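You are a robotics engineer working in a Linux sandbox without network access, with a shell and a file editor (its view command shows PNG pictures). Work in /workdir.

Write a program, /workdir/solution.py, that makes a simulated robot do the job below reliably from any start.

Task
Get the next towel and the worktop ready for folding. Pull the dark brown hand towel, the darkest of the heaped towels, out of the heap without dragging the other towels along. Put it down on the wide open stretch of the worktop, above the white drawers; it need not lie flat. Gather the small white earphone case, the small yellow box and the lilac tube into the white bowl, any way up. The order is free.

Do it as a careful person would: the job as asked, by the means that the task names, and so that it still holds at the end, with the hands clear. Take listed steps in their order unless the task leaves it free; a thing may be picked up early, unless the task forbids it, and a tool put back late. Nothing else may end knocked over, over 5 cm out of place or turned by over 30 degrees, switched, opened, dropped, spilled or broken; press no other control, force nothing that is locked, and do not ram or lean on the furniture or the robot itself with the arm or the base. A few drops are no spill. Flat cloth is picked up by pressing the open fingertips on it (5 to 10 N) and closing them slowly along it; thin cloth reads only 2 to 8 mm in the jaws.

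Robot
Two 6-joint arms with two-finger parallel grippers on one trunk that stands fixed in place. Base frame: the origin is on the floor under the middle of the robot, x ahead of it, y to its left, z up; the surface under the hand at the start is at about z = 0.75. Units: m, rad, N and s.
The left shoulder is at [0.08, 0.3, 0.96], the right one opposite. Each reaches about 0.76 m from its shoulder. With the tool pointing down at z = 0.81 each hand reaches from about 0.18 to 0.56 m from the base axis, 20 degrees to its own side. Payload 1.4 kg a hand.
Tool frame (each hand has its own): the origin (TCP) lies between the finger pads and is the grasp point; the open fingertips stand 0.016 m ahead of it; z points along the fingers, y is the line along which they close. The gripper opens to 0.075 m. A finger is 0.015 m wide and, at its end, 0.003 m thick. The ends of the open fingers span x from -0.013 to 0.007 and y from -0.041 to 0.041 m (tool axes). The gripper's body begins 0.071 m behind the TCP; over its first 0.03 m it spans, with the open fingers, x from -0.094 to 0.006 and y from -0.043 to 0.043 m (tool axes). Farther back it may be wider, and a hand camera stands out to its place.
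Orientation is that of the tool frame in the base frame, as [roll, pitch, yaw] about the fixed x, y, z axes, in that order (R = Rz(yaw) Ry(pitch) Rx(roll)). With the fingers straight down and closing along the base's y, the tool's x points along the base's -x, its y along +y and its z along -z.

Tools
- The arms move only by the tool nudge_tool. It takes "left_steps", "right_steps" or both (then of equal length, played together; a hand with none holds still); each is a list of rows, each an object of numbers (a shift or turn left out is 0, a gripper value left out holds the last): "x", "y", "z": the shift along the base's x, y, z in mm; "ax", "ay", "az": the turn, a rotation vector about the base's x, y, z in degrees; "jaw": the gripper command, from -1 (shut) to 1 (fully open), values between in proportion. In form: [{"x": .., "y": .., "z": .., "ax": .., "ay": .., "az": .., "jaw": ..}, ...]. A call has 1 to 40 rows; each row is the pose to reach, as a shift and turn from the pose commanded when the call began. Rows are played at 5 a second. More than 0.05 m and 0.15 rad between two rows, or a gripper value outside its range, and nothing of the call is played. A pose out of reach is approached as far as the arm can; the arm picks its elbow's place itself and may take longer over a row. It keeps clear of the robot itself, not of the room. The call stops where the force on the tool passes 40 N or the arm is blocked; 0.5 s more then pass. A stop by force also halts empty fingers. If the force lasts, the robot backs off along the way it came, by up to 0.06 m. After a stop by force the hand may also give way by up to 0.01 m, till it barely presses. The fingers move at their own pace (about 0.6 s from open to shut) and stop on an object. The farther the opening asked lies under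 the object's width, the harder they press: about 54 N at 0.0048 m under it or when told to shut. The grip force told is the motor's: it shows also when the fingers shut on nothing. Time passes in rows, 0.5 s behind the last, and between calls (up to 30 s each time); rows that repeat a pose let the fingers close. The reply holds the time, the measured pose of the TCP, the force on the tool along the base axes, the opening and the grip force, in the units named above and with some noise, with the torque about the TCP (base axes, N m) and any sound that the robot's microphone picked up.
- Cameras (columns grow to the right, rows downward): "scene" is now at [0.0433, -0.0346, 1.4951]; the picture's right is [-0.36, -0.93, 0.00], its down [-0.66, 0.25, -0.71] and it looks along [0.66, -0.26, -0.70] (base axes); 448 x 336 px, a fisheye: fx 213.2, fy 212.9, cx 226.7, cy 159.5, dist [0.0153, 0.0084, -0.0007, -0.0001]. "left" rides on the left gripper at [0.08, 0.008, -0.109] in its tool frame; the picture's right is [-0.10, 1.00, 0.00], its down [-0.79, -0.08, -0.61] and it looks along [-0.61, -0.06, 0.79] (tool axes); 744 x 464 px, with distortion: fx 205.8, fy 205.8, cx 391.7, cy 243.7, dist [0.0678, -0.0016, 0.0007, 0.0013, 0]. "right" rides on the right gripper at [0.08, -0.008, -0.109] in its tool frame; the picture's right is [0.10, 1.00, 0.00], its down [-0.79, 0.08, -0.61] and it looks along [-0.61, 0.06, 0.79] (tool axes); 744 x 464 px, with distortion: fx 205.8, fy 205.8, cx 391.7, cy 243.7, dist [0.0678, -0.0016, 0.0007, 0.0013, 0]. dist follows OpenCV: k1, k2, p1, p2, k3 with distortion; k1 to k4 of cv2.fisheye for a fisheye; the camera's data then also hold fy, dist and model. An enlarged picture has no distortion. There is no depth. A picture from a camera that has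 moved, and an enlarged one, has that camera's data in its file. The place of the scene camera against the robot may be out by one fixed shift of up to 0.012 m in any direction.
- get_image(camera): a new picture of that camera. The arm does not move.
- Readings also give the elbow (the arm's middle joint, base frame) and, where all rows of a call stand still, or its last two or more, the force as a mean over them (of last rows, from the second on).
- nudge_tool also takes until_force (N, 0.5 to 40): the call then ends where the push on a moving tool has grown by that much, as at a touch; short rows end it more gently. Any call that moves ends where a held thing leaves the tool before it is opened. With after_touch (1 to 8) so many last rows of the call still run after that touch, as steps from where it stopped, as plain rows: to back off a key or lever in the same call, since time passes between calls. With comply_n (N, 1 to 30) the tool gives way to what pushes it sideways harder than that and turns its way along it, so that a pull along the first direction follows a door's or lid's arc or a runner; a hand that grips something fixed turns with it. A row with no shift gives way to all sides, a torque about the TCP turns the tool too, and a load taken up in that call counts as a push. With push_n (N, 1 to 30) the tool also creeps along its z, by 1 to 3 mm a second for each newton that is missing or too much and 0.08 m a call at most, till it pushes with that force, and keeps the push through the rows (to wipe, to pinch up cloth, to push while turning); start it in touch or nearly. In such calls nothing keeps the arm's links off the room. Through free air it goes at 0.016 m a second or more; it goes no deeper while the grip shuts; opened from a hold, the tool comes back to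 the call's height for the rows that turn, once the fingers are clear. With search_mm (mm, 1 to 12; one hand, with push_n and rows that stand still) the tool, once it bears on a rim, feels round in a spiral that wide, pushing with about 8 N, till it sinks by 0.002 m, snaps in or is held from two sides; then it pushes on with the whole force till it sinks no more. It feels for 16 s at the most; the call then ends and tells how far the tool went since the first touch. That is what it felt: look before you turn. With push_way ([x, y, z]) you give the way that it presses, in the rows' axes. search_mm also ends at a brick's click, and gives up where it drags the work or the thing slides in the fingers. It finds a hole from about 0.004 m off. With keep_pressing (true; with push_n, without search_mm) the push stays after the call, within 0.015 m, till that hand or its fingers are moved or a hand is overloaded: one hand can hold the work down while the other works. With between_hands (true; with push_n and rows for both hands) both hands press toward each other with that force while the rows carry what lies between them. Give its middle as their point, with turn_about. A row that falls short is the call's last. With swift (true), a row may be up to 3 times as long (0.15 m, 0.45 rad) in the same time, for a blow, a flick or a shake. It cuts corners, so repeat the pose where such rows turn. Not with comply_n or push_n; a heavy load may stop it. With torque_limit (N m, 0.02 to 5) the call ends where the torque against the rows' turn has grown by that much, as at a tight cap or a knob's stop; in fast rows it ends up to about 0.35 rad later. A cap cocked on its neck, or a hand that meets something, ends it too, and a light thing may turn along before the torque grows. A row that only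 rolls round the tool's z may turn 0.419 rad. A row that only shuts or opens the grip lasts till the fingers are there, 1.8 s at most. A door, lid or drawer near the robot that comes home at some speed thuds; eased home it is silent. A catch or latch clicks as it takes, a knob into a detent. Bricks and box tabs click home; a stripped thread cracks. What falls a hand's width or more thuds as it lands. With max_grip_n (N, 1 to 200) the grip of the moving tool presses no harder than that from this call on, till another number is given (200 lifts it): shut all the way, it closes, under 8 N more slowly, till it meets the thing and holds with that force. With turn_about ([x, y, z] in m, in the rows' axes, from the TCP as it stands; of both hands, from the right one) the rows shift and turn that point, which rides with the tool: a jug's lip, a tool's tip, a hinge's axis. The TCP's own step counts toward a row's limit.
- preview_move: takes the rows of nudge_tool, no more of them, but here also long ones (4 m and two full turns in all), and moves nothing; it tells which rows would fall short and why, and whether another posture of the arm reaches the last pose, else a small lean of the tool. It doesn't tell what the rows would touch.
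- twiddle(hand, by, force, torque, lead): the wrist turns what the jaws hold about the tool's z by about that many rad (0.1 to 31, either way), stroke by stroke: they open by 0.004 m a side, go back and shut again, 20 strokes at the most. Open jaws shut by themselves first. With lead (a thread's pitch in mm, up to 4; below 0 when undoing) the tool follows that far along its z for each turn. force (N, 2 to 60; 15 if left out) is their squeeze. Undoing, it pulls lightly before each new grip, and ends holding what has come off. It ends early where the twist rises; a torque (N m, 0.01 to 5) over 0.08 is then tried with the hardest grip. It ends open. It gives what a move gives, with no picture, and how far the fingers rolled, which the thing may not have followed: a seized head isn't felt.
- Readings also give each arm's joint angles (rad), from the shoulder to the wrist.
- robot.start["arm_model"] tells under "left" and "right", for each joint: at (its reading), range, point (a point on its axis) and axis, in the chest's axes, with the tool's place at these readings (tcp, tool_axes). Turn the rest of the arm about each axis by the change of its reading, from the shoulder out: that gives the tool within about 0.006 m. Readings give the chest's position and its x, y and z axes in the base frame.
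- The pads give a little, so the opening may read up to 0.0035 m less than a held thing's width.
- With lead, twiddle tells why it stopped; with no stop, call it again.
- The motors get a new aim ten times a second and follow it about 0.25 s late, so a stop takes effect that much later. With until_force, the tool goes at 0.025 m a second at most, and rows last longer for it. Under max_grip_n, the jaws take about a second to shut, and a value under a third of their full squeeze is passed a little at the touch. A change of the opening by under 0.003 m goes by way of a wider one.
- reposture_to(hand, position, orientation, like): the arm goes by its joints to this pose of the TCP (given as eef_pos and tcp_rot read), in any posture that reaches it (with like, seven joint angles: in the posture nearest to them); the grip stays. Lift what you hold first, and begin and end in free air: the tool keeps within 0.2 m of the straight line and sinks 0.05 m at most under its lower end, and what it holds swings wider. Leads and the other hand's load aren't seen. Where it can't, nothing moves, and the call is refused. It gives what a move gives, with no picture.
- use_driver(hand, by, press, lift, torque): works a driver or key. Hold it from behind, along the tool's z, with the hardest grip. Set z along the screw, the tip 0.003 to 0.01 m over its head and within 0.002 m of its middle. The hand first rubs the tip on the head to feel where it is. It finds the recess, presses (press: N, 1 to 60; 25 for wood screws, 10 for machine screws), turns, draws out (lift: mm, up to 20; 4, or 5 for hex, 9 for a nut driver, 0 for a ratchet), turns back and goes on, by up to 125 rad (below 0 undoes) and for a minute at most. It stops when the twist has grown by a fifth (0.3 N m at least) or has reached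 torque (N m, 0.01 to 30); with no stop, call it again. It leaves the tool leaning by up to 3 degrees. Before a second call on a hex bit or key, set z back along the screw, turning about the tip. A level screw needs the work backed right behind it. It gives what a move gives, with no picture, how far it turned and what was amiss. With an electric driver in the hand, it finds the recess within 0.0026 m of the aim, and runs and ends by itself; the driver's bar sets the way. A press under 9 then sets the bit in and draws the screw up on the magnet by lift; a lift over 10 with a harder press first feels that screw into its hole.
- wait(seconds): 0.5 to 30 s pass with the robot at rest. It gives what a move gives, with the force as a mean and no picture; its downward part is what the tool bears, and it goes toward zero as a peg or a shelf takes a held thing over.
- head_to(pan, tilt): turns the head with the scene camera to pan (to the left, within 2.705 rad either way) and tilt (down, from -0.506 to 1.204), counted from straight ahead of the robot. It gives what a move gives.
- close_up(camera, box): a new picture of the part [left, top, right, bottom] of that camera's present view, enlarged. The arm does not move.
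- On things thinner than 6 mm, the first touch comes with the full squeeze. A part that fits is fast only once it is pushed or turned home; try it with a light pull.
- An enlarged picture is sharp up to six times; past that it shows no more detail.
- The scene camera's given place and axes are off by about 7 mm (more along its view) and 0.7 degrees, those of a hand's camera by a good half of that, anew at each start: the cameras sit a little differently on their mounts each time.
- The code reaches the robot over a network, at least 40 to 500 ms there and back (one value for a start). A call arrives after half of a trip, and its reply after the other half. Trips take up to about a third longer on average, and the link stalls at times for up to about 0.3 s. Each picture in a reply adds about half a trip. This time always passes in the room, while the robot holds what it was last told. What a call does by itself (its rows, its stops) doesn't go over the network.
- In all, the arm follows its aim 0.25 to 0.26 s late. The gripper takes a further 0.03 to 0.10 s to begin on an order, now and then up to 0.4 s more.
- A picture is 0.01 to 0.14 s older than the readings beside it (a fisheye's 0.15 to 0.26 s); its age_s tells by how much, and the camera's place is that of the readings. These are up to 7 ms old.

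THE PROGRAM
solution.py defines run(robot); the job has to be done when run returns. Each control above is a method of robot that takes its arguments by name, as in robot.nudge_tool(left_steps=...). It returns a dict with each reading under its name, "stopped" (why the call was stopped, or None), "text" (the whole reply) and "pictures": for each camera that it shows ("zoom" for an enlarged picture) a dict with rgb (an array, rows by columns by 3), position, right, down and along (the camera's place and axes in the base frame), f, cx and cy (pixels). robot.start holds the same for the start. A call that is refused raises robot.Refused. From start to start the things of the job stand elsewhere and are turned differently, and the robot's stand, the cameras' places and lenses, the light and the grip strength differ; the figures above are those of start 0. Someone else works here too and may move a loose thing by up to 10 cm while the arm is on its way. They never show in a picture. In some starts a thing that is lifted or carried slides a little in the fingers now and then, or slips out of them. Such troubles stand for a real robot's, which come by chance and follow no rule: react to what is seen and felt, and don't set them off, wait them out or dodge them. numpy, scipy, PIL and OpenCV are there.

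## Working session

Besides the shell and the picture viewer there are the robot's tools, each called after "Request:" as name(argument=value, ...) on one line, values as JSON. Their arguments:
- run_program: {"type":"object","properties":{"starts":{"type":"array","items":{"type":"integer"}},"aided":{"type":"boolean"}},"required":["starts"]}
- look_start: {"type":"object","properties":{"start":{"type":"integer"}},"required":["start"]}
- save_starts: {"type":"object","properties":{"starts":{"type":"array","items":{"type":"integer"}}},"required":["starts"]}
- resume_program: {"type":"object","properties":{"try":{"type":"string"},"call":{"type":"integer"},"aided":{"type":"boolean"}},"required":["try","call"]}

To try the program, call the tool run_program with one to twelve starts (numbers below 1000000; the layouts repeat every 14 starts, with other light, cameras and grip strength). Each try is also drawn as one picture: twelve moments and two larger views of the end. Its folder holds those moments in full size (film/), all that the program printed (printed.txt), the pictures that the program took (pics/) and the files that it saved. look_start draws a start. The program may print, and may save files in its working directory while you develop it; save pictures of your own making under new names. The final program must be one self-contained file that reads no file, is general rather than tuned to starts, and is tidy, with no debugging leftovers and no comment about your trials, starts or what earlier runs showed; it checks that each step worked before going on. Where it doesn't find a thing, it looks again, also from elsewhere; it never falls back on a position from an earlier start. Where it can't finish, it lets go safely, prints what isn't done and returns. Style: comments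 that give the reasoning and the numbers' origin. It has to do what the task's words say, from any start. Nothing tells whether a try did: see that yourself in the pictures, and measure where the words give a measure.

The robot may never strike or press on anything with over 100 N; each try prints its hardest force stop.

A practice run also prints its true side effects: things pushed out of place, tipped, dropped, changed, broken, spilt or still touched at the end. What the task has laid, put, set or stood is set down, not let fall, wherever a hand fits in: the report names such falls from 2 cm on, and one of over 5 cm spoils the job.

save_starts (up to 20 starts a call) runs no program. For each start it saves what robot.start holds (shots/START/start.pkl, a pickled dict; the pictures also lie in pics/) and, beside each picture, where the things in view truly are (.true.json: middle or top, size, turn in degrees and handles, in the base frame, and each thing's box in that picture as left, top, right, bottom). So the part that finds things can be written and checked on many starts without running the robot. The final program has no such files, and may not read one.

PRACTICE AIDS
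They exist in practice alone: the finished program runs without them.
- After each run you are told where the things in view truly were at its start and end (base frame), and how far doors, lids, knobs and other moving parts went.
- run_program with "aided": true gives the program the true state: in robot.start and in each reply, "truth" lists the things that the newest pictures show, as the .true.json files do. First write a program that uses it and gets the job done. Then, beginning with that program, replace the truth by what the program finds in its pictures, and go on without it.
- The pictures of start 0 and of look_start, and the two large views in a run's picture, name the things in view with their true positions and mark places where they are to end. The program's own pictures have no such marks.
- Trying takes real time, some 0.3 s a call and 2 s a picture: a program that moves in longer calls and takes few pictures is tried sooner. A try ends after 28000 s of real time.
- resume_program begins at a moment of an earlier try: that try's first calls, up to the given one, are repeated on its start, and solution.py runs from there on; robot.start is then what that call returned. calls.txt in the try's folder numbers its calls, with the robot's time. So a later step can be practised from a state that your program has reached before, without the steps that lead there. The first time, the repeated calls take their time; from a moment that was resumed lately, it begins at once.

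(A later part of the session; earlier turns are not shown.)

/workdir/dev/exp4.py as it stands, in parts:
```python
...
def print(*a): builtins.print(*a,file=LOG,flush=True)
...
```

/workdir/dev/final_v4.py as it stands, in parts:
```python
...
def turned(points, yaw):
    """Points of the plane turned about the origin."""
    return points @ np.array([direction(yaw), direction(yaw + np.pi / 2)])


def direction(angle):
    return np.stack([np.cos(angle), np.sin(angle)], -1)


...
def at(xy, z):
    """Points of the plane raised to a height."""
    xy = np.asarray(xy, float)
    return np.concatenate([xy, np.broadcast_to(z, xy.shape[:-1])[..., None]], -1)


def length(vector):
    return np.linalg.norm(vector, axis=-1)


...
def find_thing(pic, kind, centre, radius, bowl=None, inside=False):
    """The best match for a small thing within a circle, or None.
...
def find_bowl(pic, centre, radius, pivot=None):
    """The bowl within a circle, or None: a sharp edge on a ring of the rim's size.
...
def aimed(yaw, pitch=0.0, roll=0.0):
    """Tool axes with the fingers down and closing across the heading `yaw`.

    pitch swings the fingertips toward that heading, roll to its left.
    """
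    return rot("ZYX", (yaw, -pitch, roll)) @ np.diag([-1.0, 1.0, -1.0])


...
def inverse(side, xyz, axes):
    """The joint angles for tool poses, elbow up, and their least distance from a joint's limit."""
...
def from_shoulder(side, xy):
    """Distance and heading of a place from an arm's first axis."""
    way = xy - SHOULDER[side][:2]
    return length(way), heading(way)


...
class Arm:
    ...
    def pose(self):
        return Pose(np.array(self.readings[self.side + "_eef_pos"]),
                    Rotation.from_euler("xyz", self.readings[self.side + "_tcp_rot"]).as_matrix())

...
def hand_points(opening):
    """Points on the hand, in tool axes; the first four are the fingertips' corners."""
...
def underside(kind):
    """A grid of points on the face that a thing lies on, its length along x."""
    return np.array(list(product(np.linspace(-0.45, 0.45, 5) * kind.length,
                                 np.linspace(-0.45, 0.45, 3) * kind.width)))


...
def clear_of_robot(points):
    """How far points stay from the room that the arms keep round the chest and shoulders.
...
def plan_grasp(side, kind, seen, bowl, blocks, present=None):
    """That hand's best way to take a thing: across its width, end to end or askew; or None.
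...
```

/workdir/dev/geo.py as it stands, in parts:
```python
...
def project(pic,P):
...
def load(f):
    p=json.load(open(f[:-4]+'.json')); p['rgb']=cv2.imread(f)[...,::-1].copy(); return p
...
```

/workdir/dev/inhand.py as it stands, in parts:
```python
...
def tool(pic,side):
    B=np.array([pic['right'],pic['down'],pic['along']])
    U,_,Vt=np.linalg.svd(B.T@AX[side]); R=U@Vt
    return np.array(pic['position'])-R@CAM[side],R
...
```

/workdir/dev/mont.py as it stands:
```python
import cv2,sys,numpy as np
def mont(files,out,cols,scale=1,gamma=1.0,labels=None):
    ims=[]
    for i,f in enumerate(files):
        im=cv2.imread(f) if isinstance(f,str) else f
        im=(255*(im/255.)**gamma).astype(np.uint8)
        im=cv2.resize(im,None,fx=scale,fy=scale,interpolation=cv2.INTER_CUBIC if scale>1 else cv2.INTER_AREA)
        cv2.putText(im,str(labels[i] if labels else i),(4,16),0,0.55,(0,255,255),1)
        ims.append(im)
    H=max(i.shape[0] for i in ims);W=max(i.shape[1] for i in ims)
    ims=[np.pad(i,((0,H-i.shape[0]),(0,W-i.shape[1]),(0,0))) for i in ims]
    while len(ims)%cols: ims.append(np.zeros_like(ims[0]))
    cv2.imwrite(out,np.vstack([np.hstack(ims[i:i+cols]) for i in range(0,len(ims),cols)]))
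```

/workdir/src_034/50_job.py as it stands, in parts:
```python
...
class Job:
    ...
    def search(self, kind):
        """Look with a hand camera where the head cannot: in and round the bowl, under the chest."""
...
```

```bash
cd /workdir; cat > /tmp/a.py <<'E'
import sys; sys.path.insert(0,'dev'); sys.path.insert(0,'.')
import numpy as np, json
from geo import load
from inhand import tool
import importlib.util
sp=importlib.util.spec_from_file_location('S','dev/final_v4.py'); S=importlib.util.module_from_spec(sp); sp.loader.exec_module(S)
np.set_printoptions(precision=3,suppress=True)
p='runs/034_start5013/pics/'
def L(n):
    pic=load(p+n+'.png')
    for k in('position','right','down','along'): pic[k]=np.array(pic[k])
    return pic
for n in ['007_zoom','034_right','038_right','042_right','048_right','051_right','056_right','059_right','071_zoom','079_right','082_right','085_right','098_zoom','106_right','109_right','112_right','125_zoom','135_left','138_left','142_left']:
    pic=L(n); side=n.split('_')[1]
    if side=='zoom':
        hb=S.find_bowl(pic,S.FRONT,S.FRONT_RADIUS); b=hb; box=S.find_thing(pic,S.BOX,S.FRONT,S.FRONT_RADIUS,b)
        print(n,'bowl',b.xy,'box',box and (box.xy,round(np.degrees(box.yaw)),round(box.score,2)), box and round(S.length(box.xy-b.xy),3)); continue
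    t,R=tool(pic,side)
    b=S.find_bowl(pic,hb.xy,0.12,pivot=t); box=S.find_thing(pic,S.BOX,hb.xy,0.2,hb)
    print(n,'tcp',t,'z',R[:,2],'y',R[:,1],'\n     bowl',b and (b.xy,round(b.foot,3),b.tilt,round(b.score,2)),'box',box and (box.xy,round(np.degrees(box.yaw)),round(box.score,2)), box and round(S.length(box.xy-hb.xy),3), box and b and round(S.length(box.xy-b.xy),3))
    if box:
        g=S.plan_grasp(side,S.BOX,box,hb,[])
        if g: print('     plan',g.pose.xyz,g.pose.axes[:,2],'open',g.opening,'w',g.shape.width,'cost %.2f'%g.cost)
E
python3 /tmp/a.py
```

```text
007_zoom bowl [0.562 0.006] box (array([ 0.45, -0.16]), 165, np.float64(0.93)) 0.2
034_right tcp [ 0.52  -0.012  0.899] z [ 0.453  0.015 -0.891] y [-0.047  0.999 -0.007] 
     bowl (array([0.547, 0.012]), np.float64(0.757), array([ 0.03 , -0.031]), np.float32(0.85)) box None None None
038_right tcp [ 0.445 -0.149  0.88 ] z [ 0.157 -0.071 -0.985] y [ 0.357  0.934 -0.01 ] 
     bowl (array([0.558, 0.003]), np.float64(0.753), array([ 0.03, -0.05]), np.float32(0.69)) box (array([ 0.445, -0.151]), 159, np.float64(0.97)) 0.196 0.192
     plan [ 0.44  -0.149  0.767] [ 0.162 -0.062 -0.985] open 0.062 w 0.028 cost 0.39
042_right tcp [ 0.44  -0.149  0.83 ] z [ 0.172 -0.066 -0.983] y [0.397 0.918 0.008] 
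     bowl None box (array([ 0.466, -0.093]), 159, np.float64(0.96)) 0.138 None
     plan [ 0.46  -0.093  0.771] [ 0.355 -0.024 -0.935] open 0.062 w 0.028 cost 0.63
048_right tcp [ 0.438 -0.15   0.886] z [ 0.169 -0.067 -0.983] y [0.402 0.916 0.007] 
     bowl (array([0.559, 0.004]), np.float64(0.753), array([ 0.019, -0.047]), np.float32(0.82)) box (array([ 0.474, -0.066]), 162, np.float64(0.97)) 0.114 0.11
     plan [ 0.464 -0.069  0.783] [ 0.609  0.257 -0.75 ] open 0.074 w 0.06 cost 2.21
051_right tcp [ 0.464 -0.076  0.892] z [ 0.428  0.372 -0.824] y [0.117 0.881 0.458] 
     bowl (array([0.549, 0.006]), np.float64(0.758), array([ 0.042, -0.026]), np.float32(0.8)) box (array([ 0.466, -0.061]), 159, np.float64(0.97)) 0.117 0.107
     plan [ 0.458 -0.067  0.777] [ 0.32   0.413 -0.853] open 0.042 w 0.028 cost 1.80
056_right tcp [ 0.457 -0.065  0.844] z [ 0.461  0.366 -0.808] y [0.141 0.869 0.474] 
     bowl (array([0.552, 0.006]), np.float64(0.757), array([ 0.05 , -0.026]), np.float32(0.69)) box (array([ 0.468, -0.064]), 159, np.float64(0.95)) 0.117 0.109
     plan [ 0.46  -0.07   0.777] [ 0.32   0.413 -0.853] open 0.042 w 0.028 cost 1.80
059_right tcp [ 0.47  -0.06   0.806] z [ 0.502  0.407 -0.763] y [0.107 0.846 0.522] 
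     bowl (array([0.554, 0.006]), np.float64(0.756), array([ 0.047, -0.015]), np.float32(0.55)) box None None None
071_zoom bowl [0.564 0.007] box (array([ 0.488, -0.057]), 165, np.float64(0.94)) 0.099
079_right tcp [ 0.478 -0.064  0.899] z [ 0.283  0.438 -0.853] y [0.14  0.861 0.489] 
     bowl (array([0.553, 0.007]), np.float64(0.756), array([ 0.031, -0.031]), np.float32(0.81)) box (array([ 0.481, -0.048]), 162, np.float64(0.95)) 0.1 0.09
     plan [ 0.476 -0.055  0.783] [-0.127  0.567 -0.814] open 0.062 w 0.028 cost 3.10
082_right tcp [ 0.474 -0.054  0.837] z [ 0.306  0.437 -0.845] y [0.177 0.847 0.502] 
     bowl (array([0.554, 0.008]), np.float64(0.756), array([ 0.042, -0.024]), np.float32(0.74)) box (array([ 0.483, -0.048]), 162, np.float64(0.94)) 0.098 0.091
     plan [ 0.474 -0.05   0.784] [ 0.567  0.127 -0.814] open 0.074 w 0.06 cost 3.03
085_right tcp [ 0.481 -0.045  0.811] z [ 0.317  0.477 -0.82 ] y [0.16  0.825 0.542] 
     bowl (array([0.558, 0.003]), np.float64(0.757), array([ 0.031, -0.011]), np.float32(0.67)) box None None None
098_zoom bowl [0.514 0.027] box (array([ 0.482, -0.06 ]), 156, np.float64(0.8)) 0.093
106_right tcp [ 0.474 -0.067  0.899] z [ 0.349  0.393 -0.851] y [0.27  0.828 0.492] 
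     bowl (array([0.503, 0.029]), np.float64(0.758), array([ 0.02 , -0.031]), np.float32(0.81)) box (array([ 0.477, -0.047]), 159, np.float64(0.94)) 0.083 0.08
     plan [ 0.47  -0.051  0.779] [ 0.294  0.323 -0.9  ] open 0.062 w 0.028 cost 1.13
109_right tcp [ 0.471 -0.054  0.836] z [ 0.314  0.427 -0.848] y [0.188 0.847 0.497] 
     bowl (array([0.505, 0.028]), np.float64(0.757), array([ 0.045, -0.029]), np.float32(0.69)) box (array([ 0.478, -0.052]), 156, np.float64(0.82)) 0.087 0.084
     plan [ 0.471 -0.056  0.779] [ 0.31   0.307 -0.9  ] open 0.062 w 0.028 cost 1.30
112_right tcp [ 0.472 -0.053  0.784] z [ 0.334  0.3   -0.893] y [0.347 0.842 0.413] 
     bowl None box None None None
125_zoom bowl [0.514 0.026] box None None
135_left tcp [ 0.471 -0.061  0.902] z [ 0.599  0.111 -0.793] y [0.283 0.897 0.339] 
     bowl (array([0.528, 0.009]), np.float64(0.752), array([ 0.008, -0.006]), np.float32(0.68)) box (array([ 0.493, -0.071]), 150, np.float64(0.84)) 0.099 0.088
     plan [ 0.485 -0.074  0.778] [ 0.599  0.124 -0.791] open 0.062 w 0.028 cost 2.55
138_left tcp [ 0.455 -0.056  0.826] z [ 0.582  0.132 -0.802] y [0.288 0.889 0.355] 
     bowl (array([0.522, 0.009]), np.float64(0.755), array([-0.006, -0.024]), np.float32(0.73)) box None None None
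142_left tcp [ 0.491 -0.077  0.789] z [ 0.574  0.053 -0.817] y [0.286 0.922 0.261] 
     bowl None box (array([ 0.496, -0.063]), 156, np.float64(0.77)) 0.091 None
     plan [ 0.489 -0.064  0.773] [ 0.531 -0.009 -0.847] open 0.062 w 0.028 cost 1.92
```

```bash
cd /workdir; cat dev/feas.py; cat dev/ed.py; ls shots | tr '\n' ' '; ls shots/0 shots/0/pics; nproc
```

```text
import sys; sys.path.insert(0,'/workdir')
import solution as S, numpy as np, time
bowl=S.Bowl(np.array([0.51,0.04]),0.75,np.zeros(2),1)
t=time.time()
for y in (-0.3,-0.24,-0.16,-0.1):
  print('y',y)
  for x in (0.14,0.15,0.16,0.17,0.18,0.19,0.2,0.22,0.24):
    row=[]
    for yaw in range(0,180,20):
        seen=S.Seen(np.array([x,y]),np.radians(yaw),1)
        g=[(S.plan_grasp(s,S.CASE,seen,bowl,[]),s) for s in ('right','left')]
        g=[a for a in g if a[0]]
        if not g: row.append('      -       '); continue
        b,s=min(g,key=lambda a:a[0].cost)
        z=b.pose.axes[:,2]; p=np.degrees(np.arctan2(z[:2]@S.direction(b.yaw),-z[2])); r=np.degrees(np.arcsin(z[:2]@S.direction(b.yaw+np.pi/2)))
        row.append(f"{s[0]}{'/' if abs(b.way[:2]).max()>0 else '|'}{p:3.0f},{r:3.0f},{b.opening*1000:2.0f} {b.cost:.1f}"[:14].ljust(14))
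    print(x,' '.join(row))
print(time.time()-t)
def sub(f,a,b):
    f='/workdir/src/'+f
    s=open(f).read(); assert s.count(a)==1,(f,a,s.count(a)); open(f,'w').write(s.replace(a,b))
0 1 10 11 12 13 14 15 16 17 18 19 2 20 21 22 23 24 25 26 27 28 3 32 4 5 6 7 8 9 shots/0:
pics
start.pkl

shots/0/pics:
000_left.json
000_left.png
000_left.true.json
000_right.json
000_right.png
000_right.true.json
000_scene.json
000_scene.png
000_scene.true.json
2
```

```bash
cd /workdir; python3 - <<'E'
import json,glob,numpy as np,pickle
out=[]
for s in range(14):
    T={}
    for f in glob.glob(f'shots/{s}/pics/*.true.json'):
        d=json.load(open(f)); d=d if isinstance(d,list) else d.get('things',d)
        for t in d:
            for w in ('earphone','yellow pl','lilac hand','white bowl'):
                if w in t['name']: T[w]=(np.array(t['centre'][:2]),t.get('yaw'))
    b=T['white bowl'][0]
    print(s,b,[(w[:4],T[w][0],round(np.linalg.norm(T[w][0]-b),3)) for w in T if w!='white bowl'])
    out.append(T)
pickle.dump(out,open('dev/layouts.pkl','wb'))
E
grep -h "TRUTH" runs/*/log.txt 2>/dev/null | wc -l
```

```text
0 [ 0.643 -0.007] [('earp', array([ 0.285, -0.19 ]), np.float64(0.402)), ('yell', array([ 0.438, -0.081]), np.float64(0.218)), ('lila', array([ 0.531, -0.249]), np.float64(0.267))]
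1 [0.556 0.002] [('earp', array([ 0.38 , -0.197]), np.float64(0.266)), ('yell', array([ 0.444, -0.16 ]), np.float64(0.197)), ('lila', array([ 0.329, -0.117]), np.float64(0.256))]
2 [0.485 0.067] [('earp', array([ 0.234, -0.282]), np.float64(0.43)), ('yell', array([ 0.353, -0.076]), np.float64(0.195)), ('lila', array([ 0.457, -0.178]), np.float64(0.247))]
3 [0.508 0.107] [('earp', array([ 0.366, -0.054]), np.float64(0.215)), ('yell', array([ 0.327, -0.172]), np.float64(0.333)), ('lila', array([ 0.487, -0.203]), np.float64(0.311))]
4 [0.34  0.253] [('earp', array([0.369, 0.077]), np.float64(0.178)), ('yell', array([0.293, 0.108]), np.float64(0.152)), ('lila', array([0.466, 0.031]), np.float64(0.255))]
5 [0.494 0.083] [('earp', array([ 0.247, -0.134]), np.float64(0.329)), ('yell', array([ 0.334, -0.095]), np.float64(0.239)), ('lila', array([ 0.408, -0.262]), np.float64(0.356))]
6 [0.473 0.094] [('earp', array([ 0.268, -0.255]), np.float64(0.405)), ('yell', array([ 0.351, -0.108]), np.float64(0.236)), ('lila', array([ 0.373, -0.229]), np.float64(0.338))]
7 [0.53  0.065] [('earp', array([ 0.344, -0.177]), np.float64(0.305)), ('yell', array([ 0.388, -0.05 ]), np.float64(0.183)), ('lila', array([ 0.47 , -0.182]), np.float64(0.254))]
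8 [0.481 0.03 ] [('earp', array([ 0.3  , -0.171]), np.float64(0.27)), ('yell', array([ 0.374, -0.064]), np.float64(0.142)), ('lila', array([ 0.391, -0.184]), np.float64(0.232))]
9 [0.511 0.038] [('earp', array([ 0.249, -0.222]), np.float64(0.369)), ('yell', array([ 0.361, -0.047]), np.float64(0.172)), ('lila', array([ 0.306, -0.156]), np.float64(0.282))]
10 [ 0.547 -0.043] [('earp', array([ 0.267, -0.209]), np.float64(0.326)), ('yell', array([ 0.391, -0.151]), np.float64(0.19)), ('lila', array([ 0.457, -0.22 ]), np.float64(0.199))]
11 [ 0.482 -0.004] [('earp', array([ 0.308, -0.18 ]), np.float64(0.247)), ('yell', array([ 0.319, -0.074]), np.float64(0.177)), ('lila', array([ 0.35 , -0.255]), np.float64(0.284))]
12 [0.52  0.151] [('earp', array([ 0.391, -0.107]), np.float64(0.288)), ('yell', array([ 0.336, -0.057]), np.float64(0.278)), ('lila', array([ 0.508, -0.115]), np.float64(0.266))]
13 [0.506 0.062] [('earp', array([ 0.319, -0.066]), np.float64(0.227)), ('yell', array([ 0.308, -0.165]), np.float64(0.301)), ('lila', array([ 0.442, -0.22 ]), np.float64(0.289))]
3553
```

```bash
cd /workdir; cat > dev/near.py <<'E'
import sys; sys.path.insert(0,'dev')
import numpy as np, pickle, importlib.util
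from itertools import product
sp=importlib.util.spec_from_file_location('S','dev/final_v4.py'); S=importlib.util.module_from_spec(sp); sp.loader.exec_module(S)
from scipy.spatial.transform import Rotation
np.set_printoptions(precision=3,suppress=True,linewidth=200)
L=pickle.load(open('dev/layouts.pkl','rb'))
def outer(h): return 0.040+0.047*np.clip((h-0.003)/0.055,0,1)**(2/3)
def samples(n,mode,seed=0):
    rng=np.random.default_rng(seed); out=[]; tot=0
    while len(out)<n:
        T=L[rng.integers(14)]; b=T['white bowl'][0]
        w,k=[('earphone',S.CASE),('yellow pl',S.BOX),('lilac hand',S.TUBE)][rng.integers(3)]
        if mode=='mover': xy=T[w][0]+rng.uniform(.05,.1)*S.direction(rng.uniform(0,7))
        else: xy=b+rng.uniform(.07,.14)*S.direction(rng.uniform(0,7))
        yaw=rng.uniform(0,np.pi)
        near=S.length(xy+S.turned(S.underside(k)/0.9,yaw)-b).min()
        if near<outer(k.height): continue
        tot+=1
        if near<0.10: out.append((b,k,xy,yaw,near))
    return out,tot
def gap(points,b):
    h=points[...,2]-S.TABLE
    return np.maximum(S.length(points[...,:2]-b)-outer(h),h-S.RIM_HEIGHT)
def best(side,k,xy,yaw0,b,fam):
    offs=(0,) if fam<2 else (0,-1,1)
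    pit=range(-40,31,10) if fam<3 else range(-40,61,10)
    rol=range(-30,31,6) 
    sl,flip,off,pitch,roll=np.array(list(product((0,1),(0,np.pi),offs,np.radians(pit),np.radians(rol)))).T
    res=(-1,None)
    for shape,turn in ((k,0),(k._replace(length=k.width,width=k.length),np.pi/2)):
      for room in (0.011,0.007):
        op=shape.width+2*room
        if op>0.075: continue
        yaw=yaw0+turn+flip; axes=S.aimed(yaw,pitch,roll)
        hp=S.hand_points(op); hp=np.vstack([hp,hp[::2]*(1,0,1)])
        pts=hp@axes.transpose(0,2,1); al,ac=S.direction(yaw),S.direction(yaw+np.pi/2)
        aside=(pts[:,:4,:2].mean(1)*ac).sum(1,keepdims=True)*ac
        ahead=(((axes@S.PADS)[:,:2]*al).sum(1,keepdims=True)-off[:,None]*(shape.length/2-0.012))*al
        xyz=S.at(xy-aside-ahead,S.TABLE-pts[:,:4,2].min(1)); pts=pts+xyz[:,None]
        way=S.at(-(sl*np.tan(pitch))[:,None]*al,1)
        if fam>=4: way=np.where(sl[:,None]>0,axes[:,:,2]/axes[:,2:,2],way)
        g=np.min([gap(pts+h*way[:,None],b).min(1) for h in np.linspace(0,0.07,8)],0)
        clear=np.min([S.clear_of_robot(pts+h*way[:,None]) for h in np.linspace(0,S.HOVER,4)],0)
        spare=np.minimum(S.inverse(side,xyz,axes)[1],S.inverse(side,xyz+S.HOVER*way,axes)[1])
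        # the raised finger must still meet the thing
        high=(pts[:,:4,2].reshape(-1,2,2).min(1).max(1)-S.TABLE)-2*room*np.abs(np.sin(roll))*0.5
        ok=(spare>0.03)&(clear>0)&(high<k.height-0.006)&(pts[:,4:,2].min(1)>S.TABLE)
        g=np.where(ok,g,-1); i=g.argmax()
        if g[i]>res[0]: res=(g[i],(side,round(shape.width,3),room,sl[i],off[i],round(np.degrees(pitch[i])),round(np.degrees(roll[i]))))
    return res
def drag(side,k,xy,yaw0,b):
    """closed tips on top"""
    _,outw=S.from_shoulder(side,xy)
    spots=xy+S.turned(np.array([(a*(k.length/2-0.012),0) for a in(-1,0,1)]),yaw0)
    sp=spots[S.length(spots-b).argmax()]
    sl,turn,pitch,roll=np.array(list(product((0,1),np.radians(range(-90,91,30)),np.radians(range(-40,61,10)),np.radians(range(-40,41,10))))).T
    axes=S.aimed(outw+turn,pitch,roll); pts=S.hand_points(0)@axes.transpose(0,2,1)
    xyz=S.at(sp-pts[:,:4,:2].mean(1),S.TABLE+k.height-pts[:,:4,2].min(1)); pts=pts+xyz[:,None]
    way=np.where(sl[:,None]>0,axes[:,:,2]/axes[:,2:,2],S.UP)
    g=np.min([gap(pts+h*way[:,None],b).min(1) for h in np.linspace(0,0.05,6)],0)
    spare=np.minimum(S.inverse(side,xyz,axes)[1],S.inverse(side,xyz+0.08*way,axes)[1])
    return np.where((spare>0.03)&(S.clear_of_robot(pts)>0),g,-1).max()
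if __name__=='__main__':
  for mode in ('mover','round'):
    sm,tot=samples(120,mode); print(mode,'share near',len(sm)/tot)
    G=np.array([[max(best(s,k,xy,yaw,b,f)[0] for s in('right','left')) for f in (1,2,3,4)]+[max(drag(s,k,xy,yaw,b) for s in('right','left'))] for b,k,xy,yaw,near in sm])
    nr=np.array([s[4] for s in sm])
    for m in (0.007,0.003,-0.005,-0.015): print(' margin',m,(G>m).mean(0), 'near>0.078',(G[nr>0.078]>m).mean(0))
E
time python3 dev/near.py
```

```text
mover share near 0.03712871287128713
 margin 0.007 [0.958 0.992 0.992 1.    1.   ] near>0.078 [1. 1. 1. 1. 1.]
 margin 0.003 [0.992 1.    1.    1.    1.   ] near>0.078 [1. 1. 1. 1. 1.]
 margin -0.005 [1. 1. 1. 1. 1.] near>0.078 [1. 1. 1. 1. 1.]
 margin -0.015 [1. 1. 1. 1. 1.] near>0.078 [1. 1. 1. 1. 1.]
round share near 0.75
 margin 0.007 [0.558 0.683 0.708 0.742 0.975] near>0.078 [0.632 0.721 0.75  0.779 1.   ]
 margin 0.003 [0.633 0.742 0.758 0.792 0.992] near>0.078 [0.706 0.794 0.824 0.838 1.   ]
 margin -0.005 [0.742 0.85  0.867 0.892 1.   ] near>0.078 [0.809 0.897 0.912 0.941 1.   ]
 margin -0.015 [0.875 0.925 0.975 0.983 1.   ] near>0.078 [0.926 0.926 0.985 0.985 1.   ]
real	5m6.881s
user	3m58.046s
sys	1m8.431s
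```

```bash
cd /workdir; python3 - <<'E'
import sys; sys.path.insert(0,'dev')
import cv2,numpy as np
from mont import mont
from near import S,best,drag
from geo import load
from inhand import tool
p='runs/034_start5013/pics/'
f=['051_right','056_right','059_right','085_right']
ims=[]
for n,op in zip(f,(0.062,0.042,0.042,0.062)):
    pic=load(p+n+'.png'); t,R=tool(pic,'right'); im=pic['rgb'][...,::-1].copy()
    im=cv2.resize(im[100:400,230:580],None,fx=2.2,fy=2.2,interpolation=cv2.INTER_CUBIC)
    def dot(P,c):
        for u in S.project(pic,P):
            if np.isfinite(u).all(): cv2.circle(im,(int((u[0]-230)*2.2),int((u[1]-100)*2.2)),2,c,-1)
    dot(t+S.hand_points(op)[:20]@R.T,(0,0,255))
    dot(S.at(np.array([0.556,0.002])+0.085*S.direction(np.arange(0,6.3,.1)),0.811),(0,255,0))
    ims.append(im)
mont(ims,'/tmp/m1.png',2,1,0.8,f)
b=np.array([0.556,0.002])
for fam in (1,2,3,4): print([best(s,S.BOX,np.array([0.472,-0.066]),np.radians(-18),b,fam) for s in ('right','left')])
E
```

```text
[(np.float64(0.013407953658262806), ('right', 0.06, 0.007, np.float64(1.0), np.float64(0.0), -40, -18)), (np.float64(0.001254327278996048), ('left', 0.028, 0.011, np.float64(1.0), np.float64(0.0), 30, 18))]
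[(np.float64(0.02046393427124102), ('right', 0.028, 0.007, np.float64(1.0), np.float64(1.0), -40, 6)), (np.float64(0.01606802918722787), ('left', 0.028, 0.007, np.float64(1.0), np.float64(-1.0), 30, 24))]
[(np.float64(0.024791827464689623), ('right', 0.028, 0.007, np.float64(1.0), np.float64(-1.0), 40, 30)), (np.float64(0.024791827464689623), ('left', 0.028, 0.007, np.float64(1.0), np.float64(-1.0), 40, 30))]
[(np.float64(0.024791827464689623), ('right', 0.028, 0.007, np.float64(1.0), np.float64(-1.0), 40, 30)), (np.float64(0.021382545138630818), ('left', 0.028, 0.007, np.float64(1.0), np.float64(-1.0), 40, 24))]
```

View /tmp/m1.png

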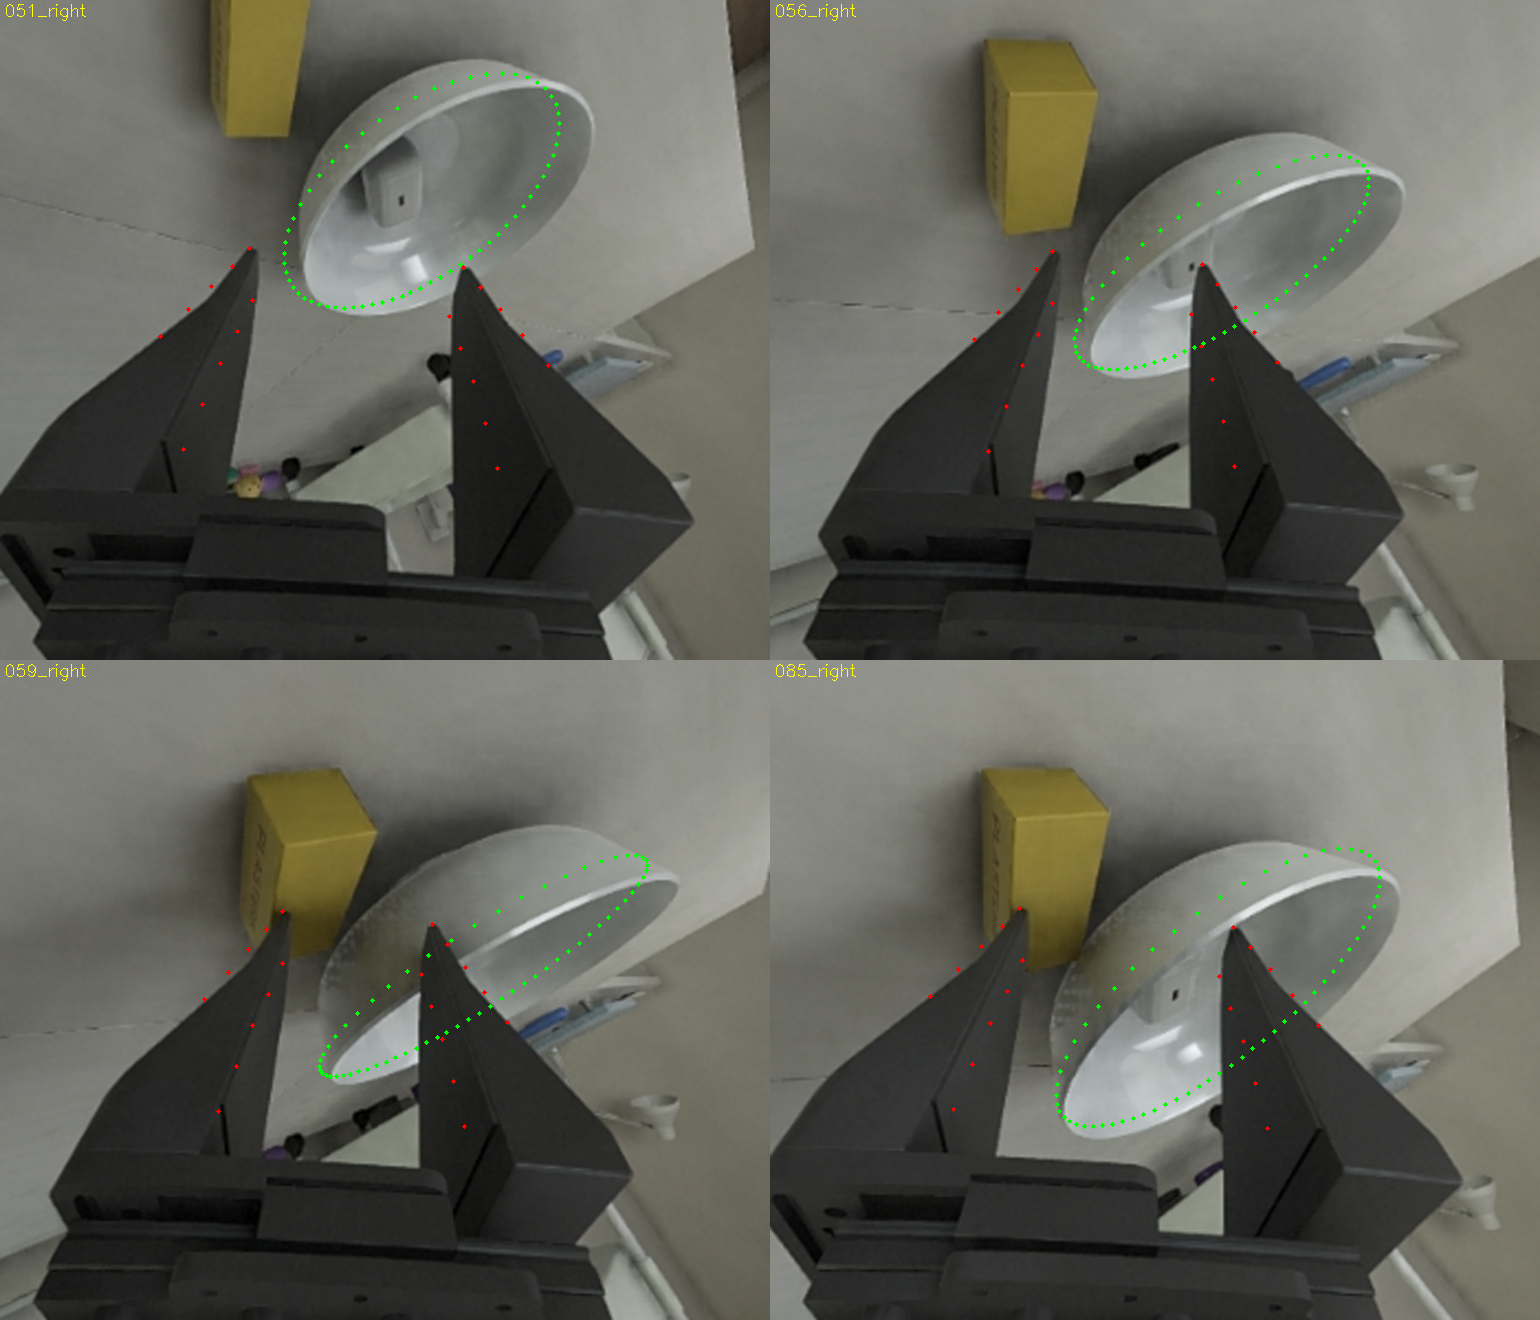

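```bash
cd /workdir; ls runs/*/log.txt | wc -l; python3 - <<'E'
import glob,re,numpy as np
rows=[]
for f in sorted(glob.glob('runs/0[1-3]*/log.txt')):
    L=open(f).read().split('\n'); last=None
    for i,l in enumerate(L):
        m=re.search(r'rows at \[([^\]]*)\]',l)
        if m: last=np.array(m.group(1).split(),float)
        if '] straddle' in l:
            m=re.search(r'P\(\[([^\]]*)\] lean (\d+)',l)
            if m and last is not None:
                p=np.array(m.group(1).split(),float)
                nxt=next((x for x in L[i+1:] if 'rows at' in x),'')
                w=re.search(r' w ([\d.]+)',nxt)
                rows.append((last[2]-p[2],p[0],p[1],int(m.group(2)),float(w.group(1)) if w else -1,f.split('/')[1]))
d=np.array([r[0] for r in rows]); print(len(d),np.percentile(d,[0,5,25,50,75,95,99,100]).round(4))
for r in sorted(rows)[-12:]: print(r)
E
```

```text
108
255 [-0.001   0.      0.002   0.003   0.004   0.012   0.0155  0.036 ]
(np.float64(0.01200000000000001), np.float64(0.461), np.float64(0.037), 10, 0.0199, '010_start4')
(np.float64(0.01200000000000001), np.float64(0.505), np.float64(-0.108), 20, 0.0203, '027_start208')
(np.float64(0.01200000000000001), np.float64(0.527), np.float64(-0.251), 20, 0.0203, '012_start42')
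(np.float64(0.013000000000000012), np.float64(0.345), np.float64(-0.127), 20, 0.0274, '010_start6')
(np.float64(0.014000000000000012), np.float64(0.335), np.float64(-0.079), 10, 0.0274, '027_start201')
(np.float64(0.014000000000000012), np.float64(0.46), np.float64(0.036), 10, 0.0199, '011_start4')
(np.float64(0.014000000000000012), np.float64(0.515), np.float64(-0.111), 21, 0.02, '011_start40')
(np.float64(0.014000000000000012), np.float64(0.529), np.float64(-0.252), 20, 0.0202, '010_start0')
(np.float64(0.015000000000000013), np.float64(0.516), np.float64(-0.111), 21, 0.02, '013_start40')
(np.float64(0.016000000000000014), np.float64(0.176), np.float64(-0.212), 32, 0.0537, '024_start110')
(np.float64(0.016000000000000014), np.float64(0.455), np.float64(0.038), 30, 0.0199, '011_start74')
(np.float64(0.03599999999999992), np.float64(0.255), np.float64(-0.276), 31, 0.0, '010_start6')
```

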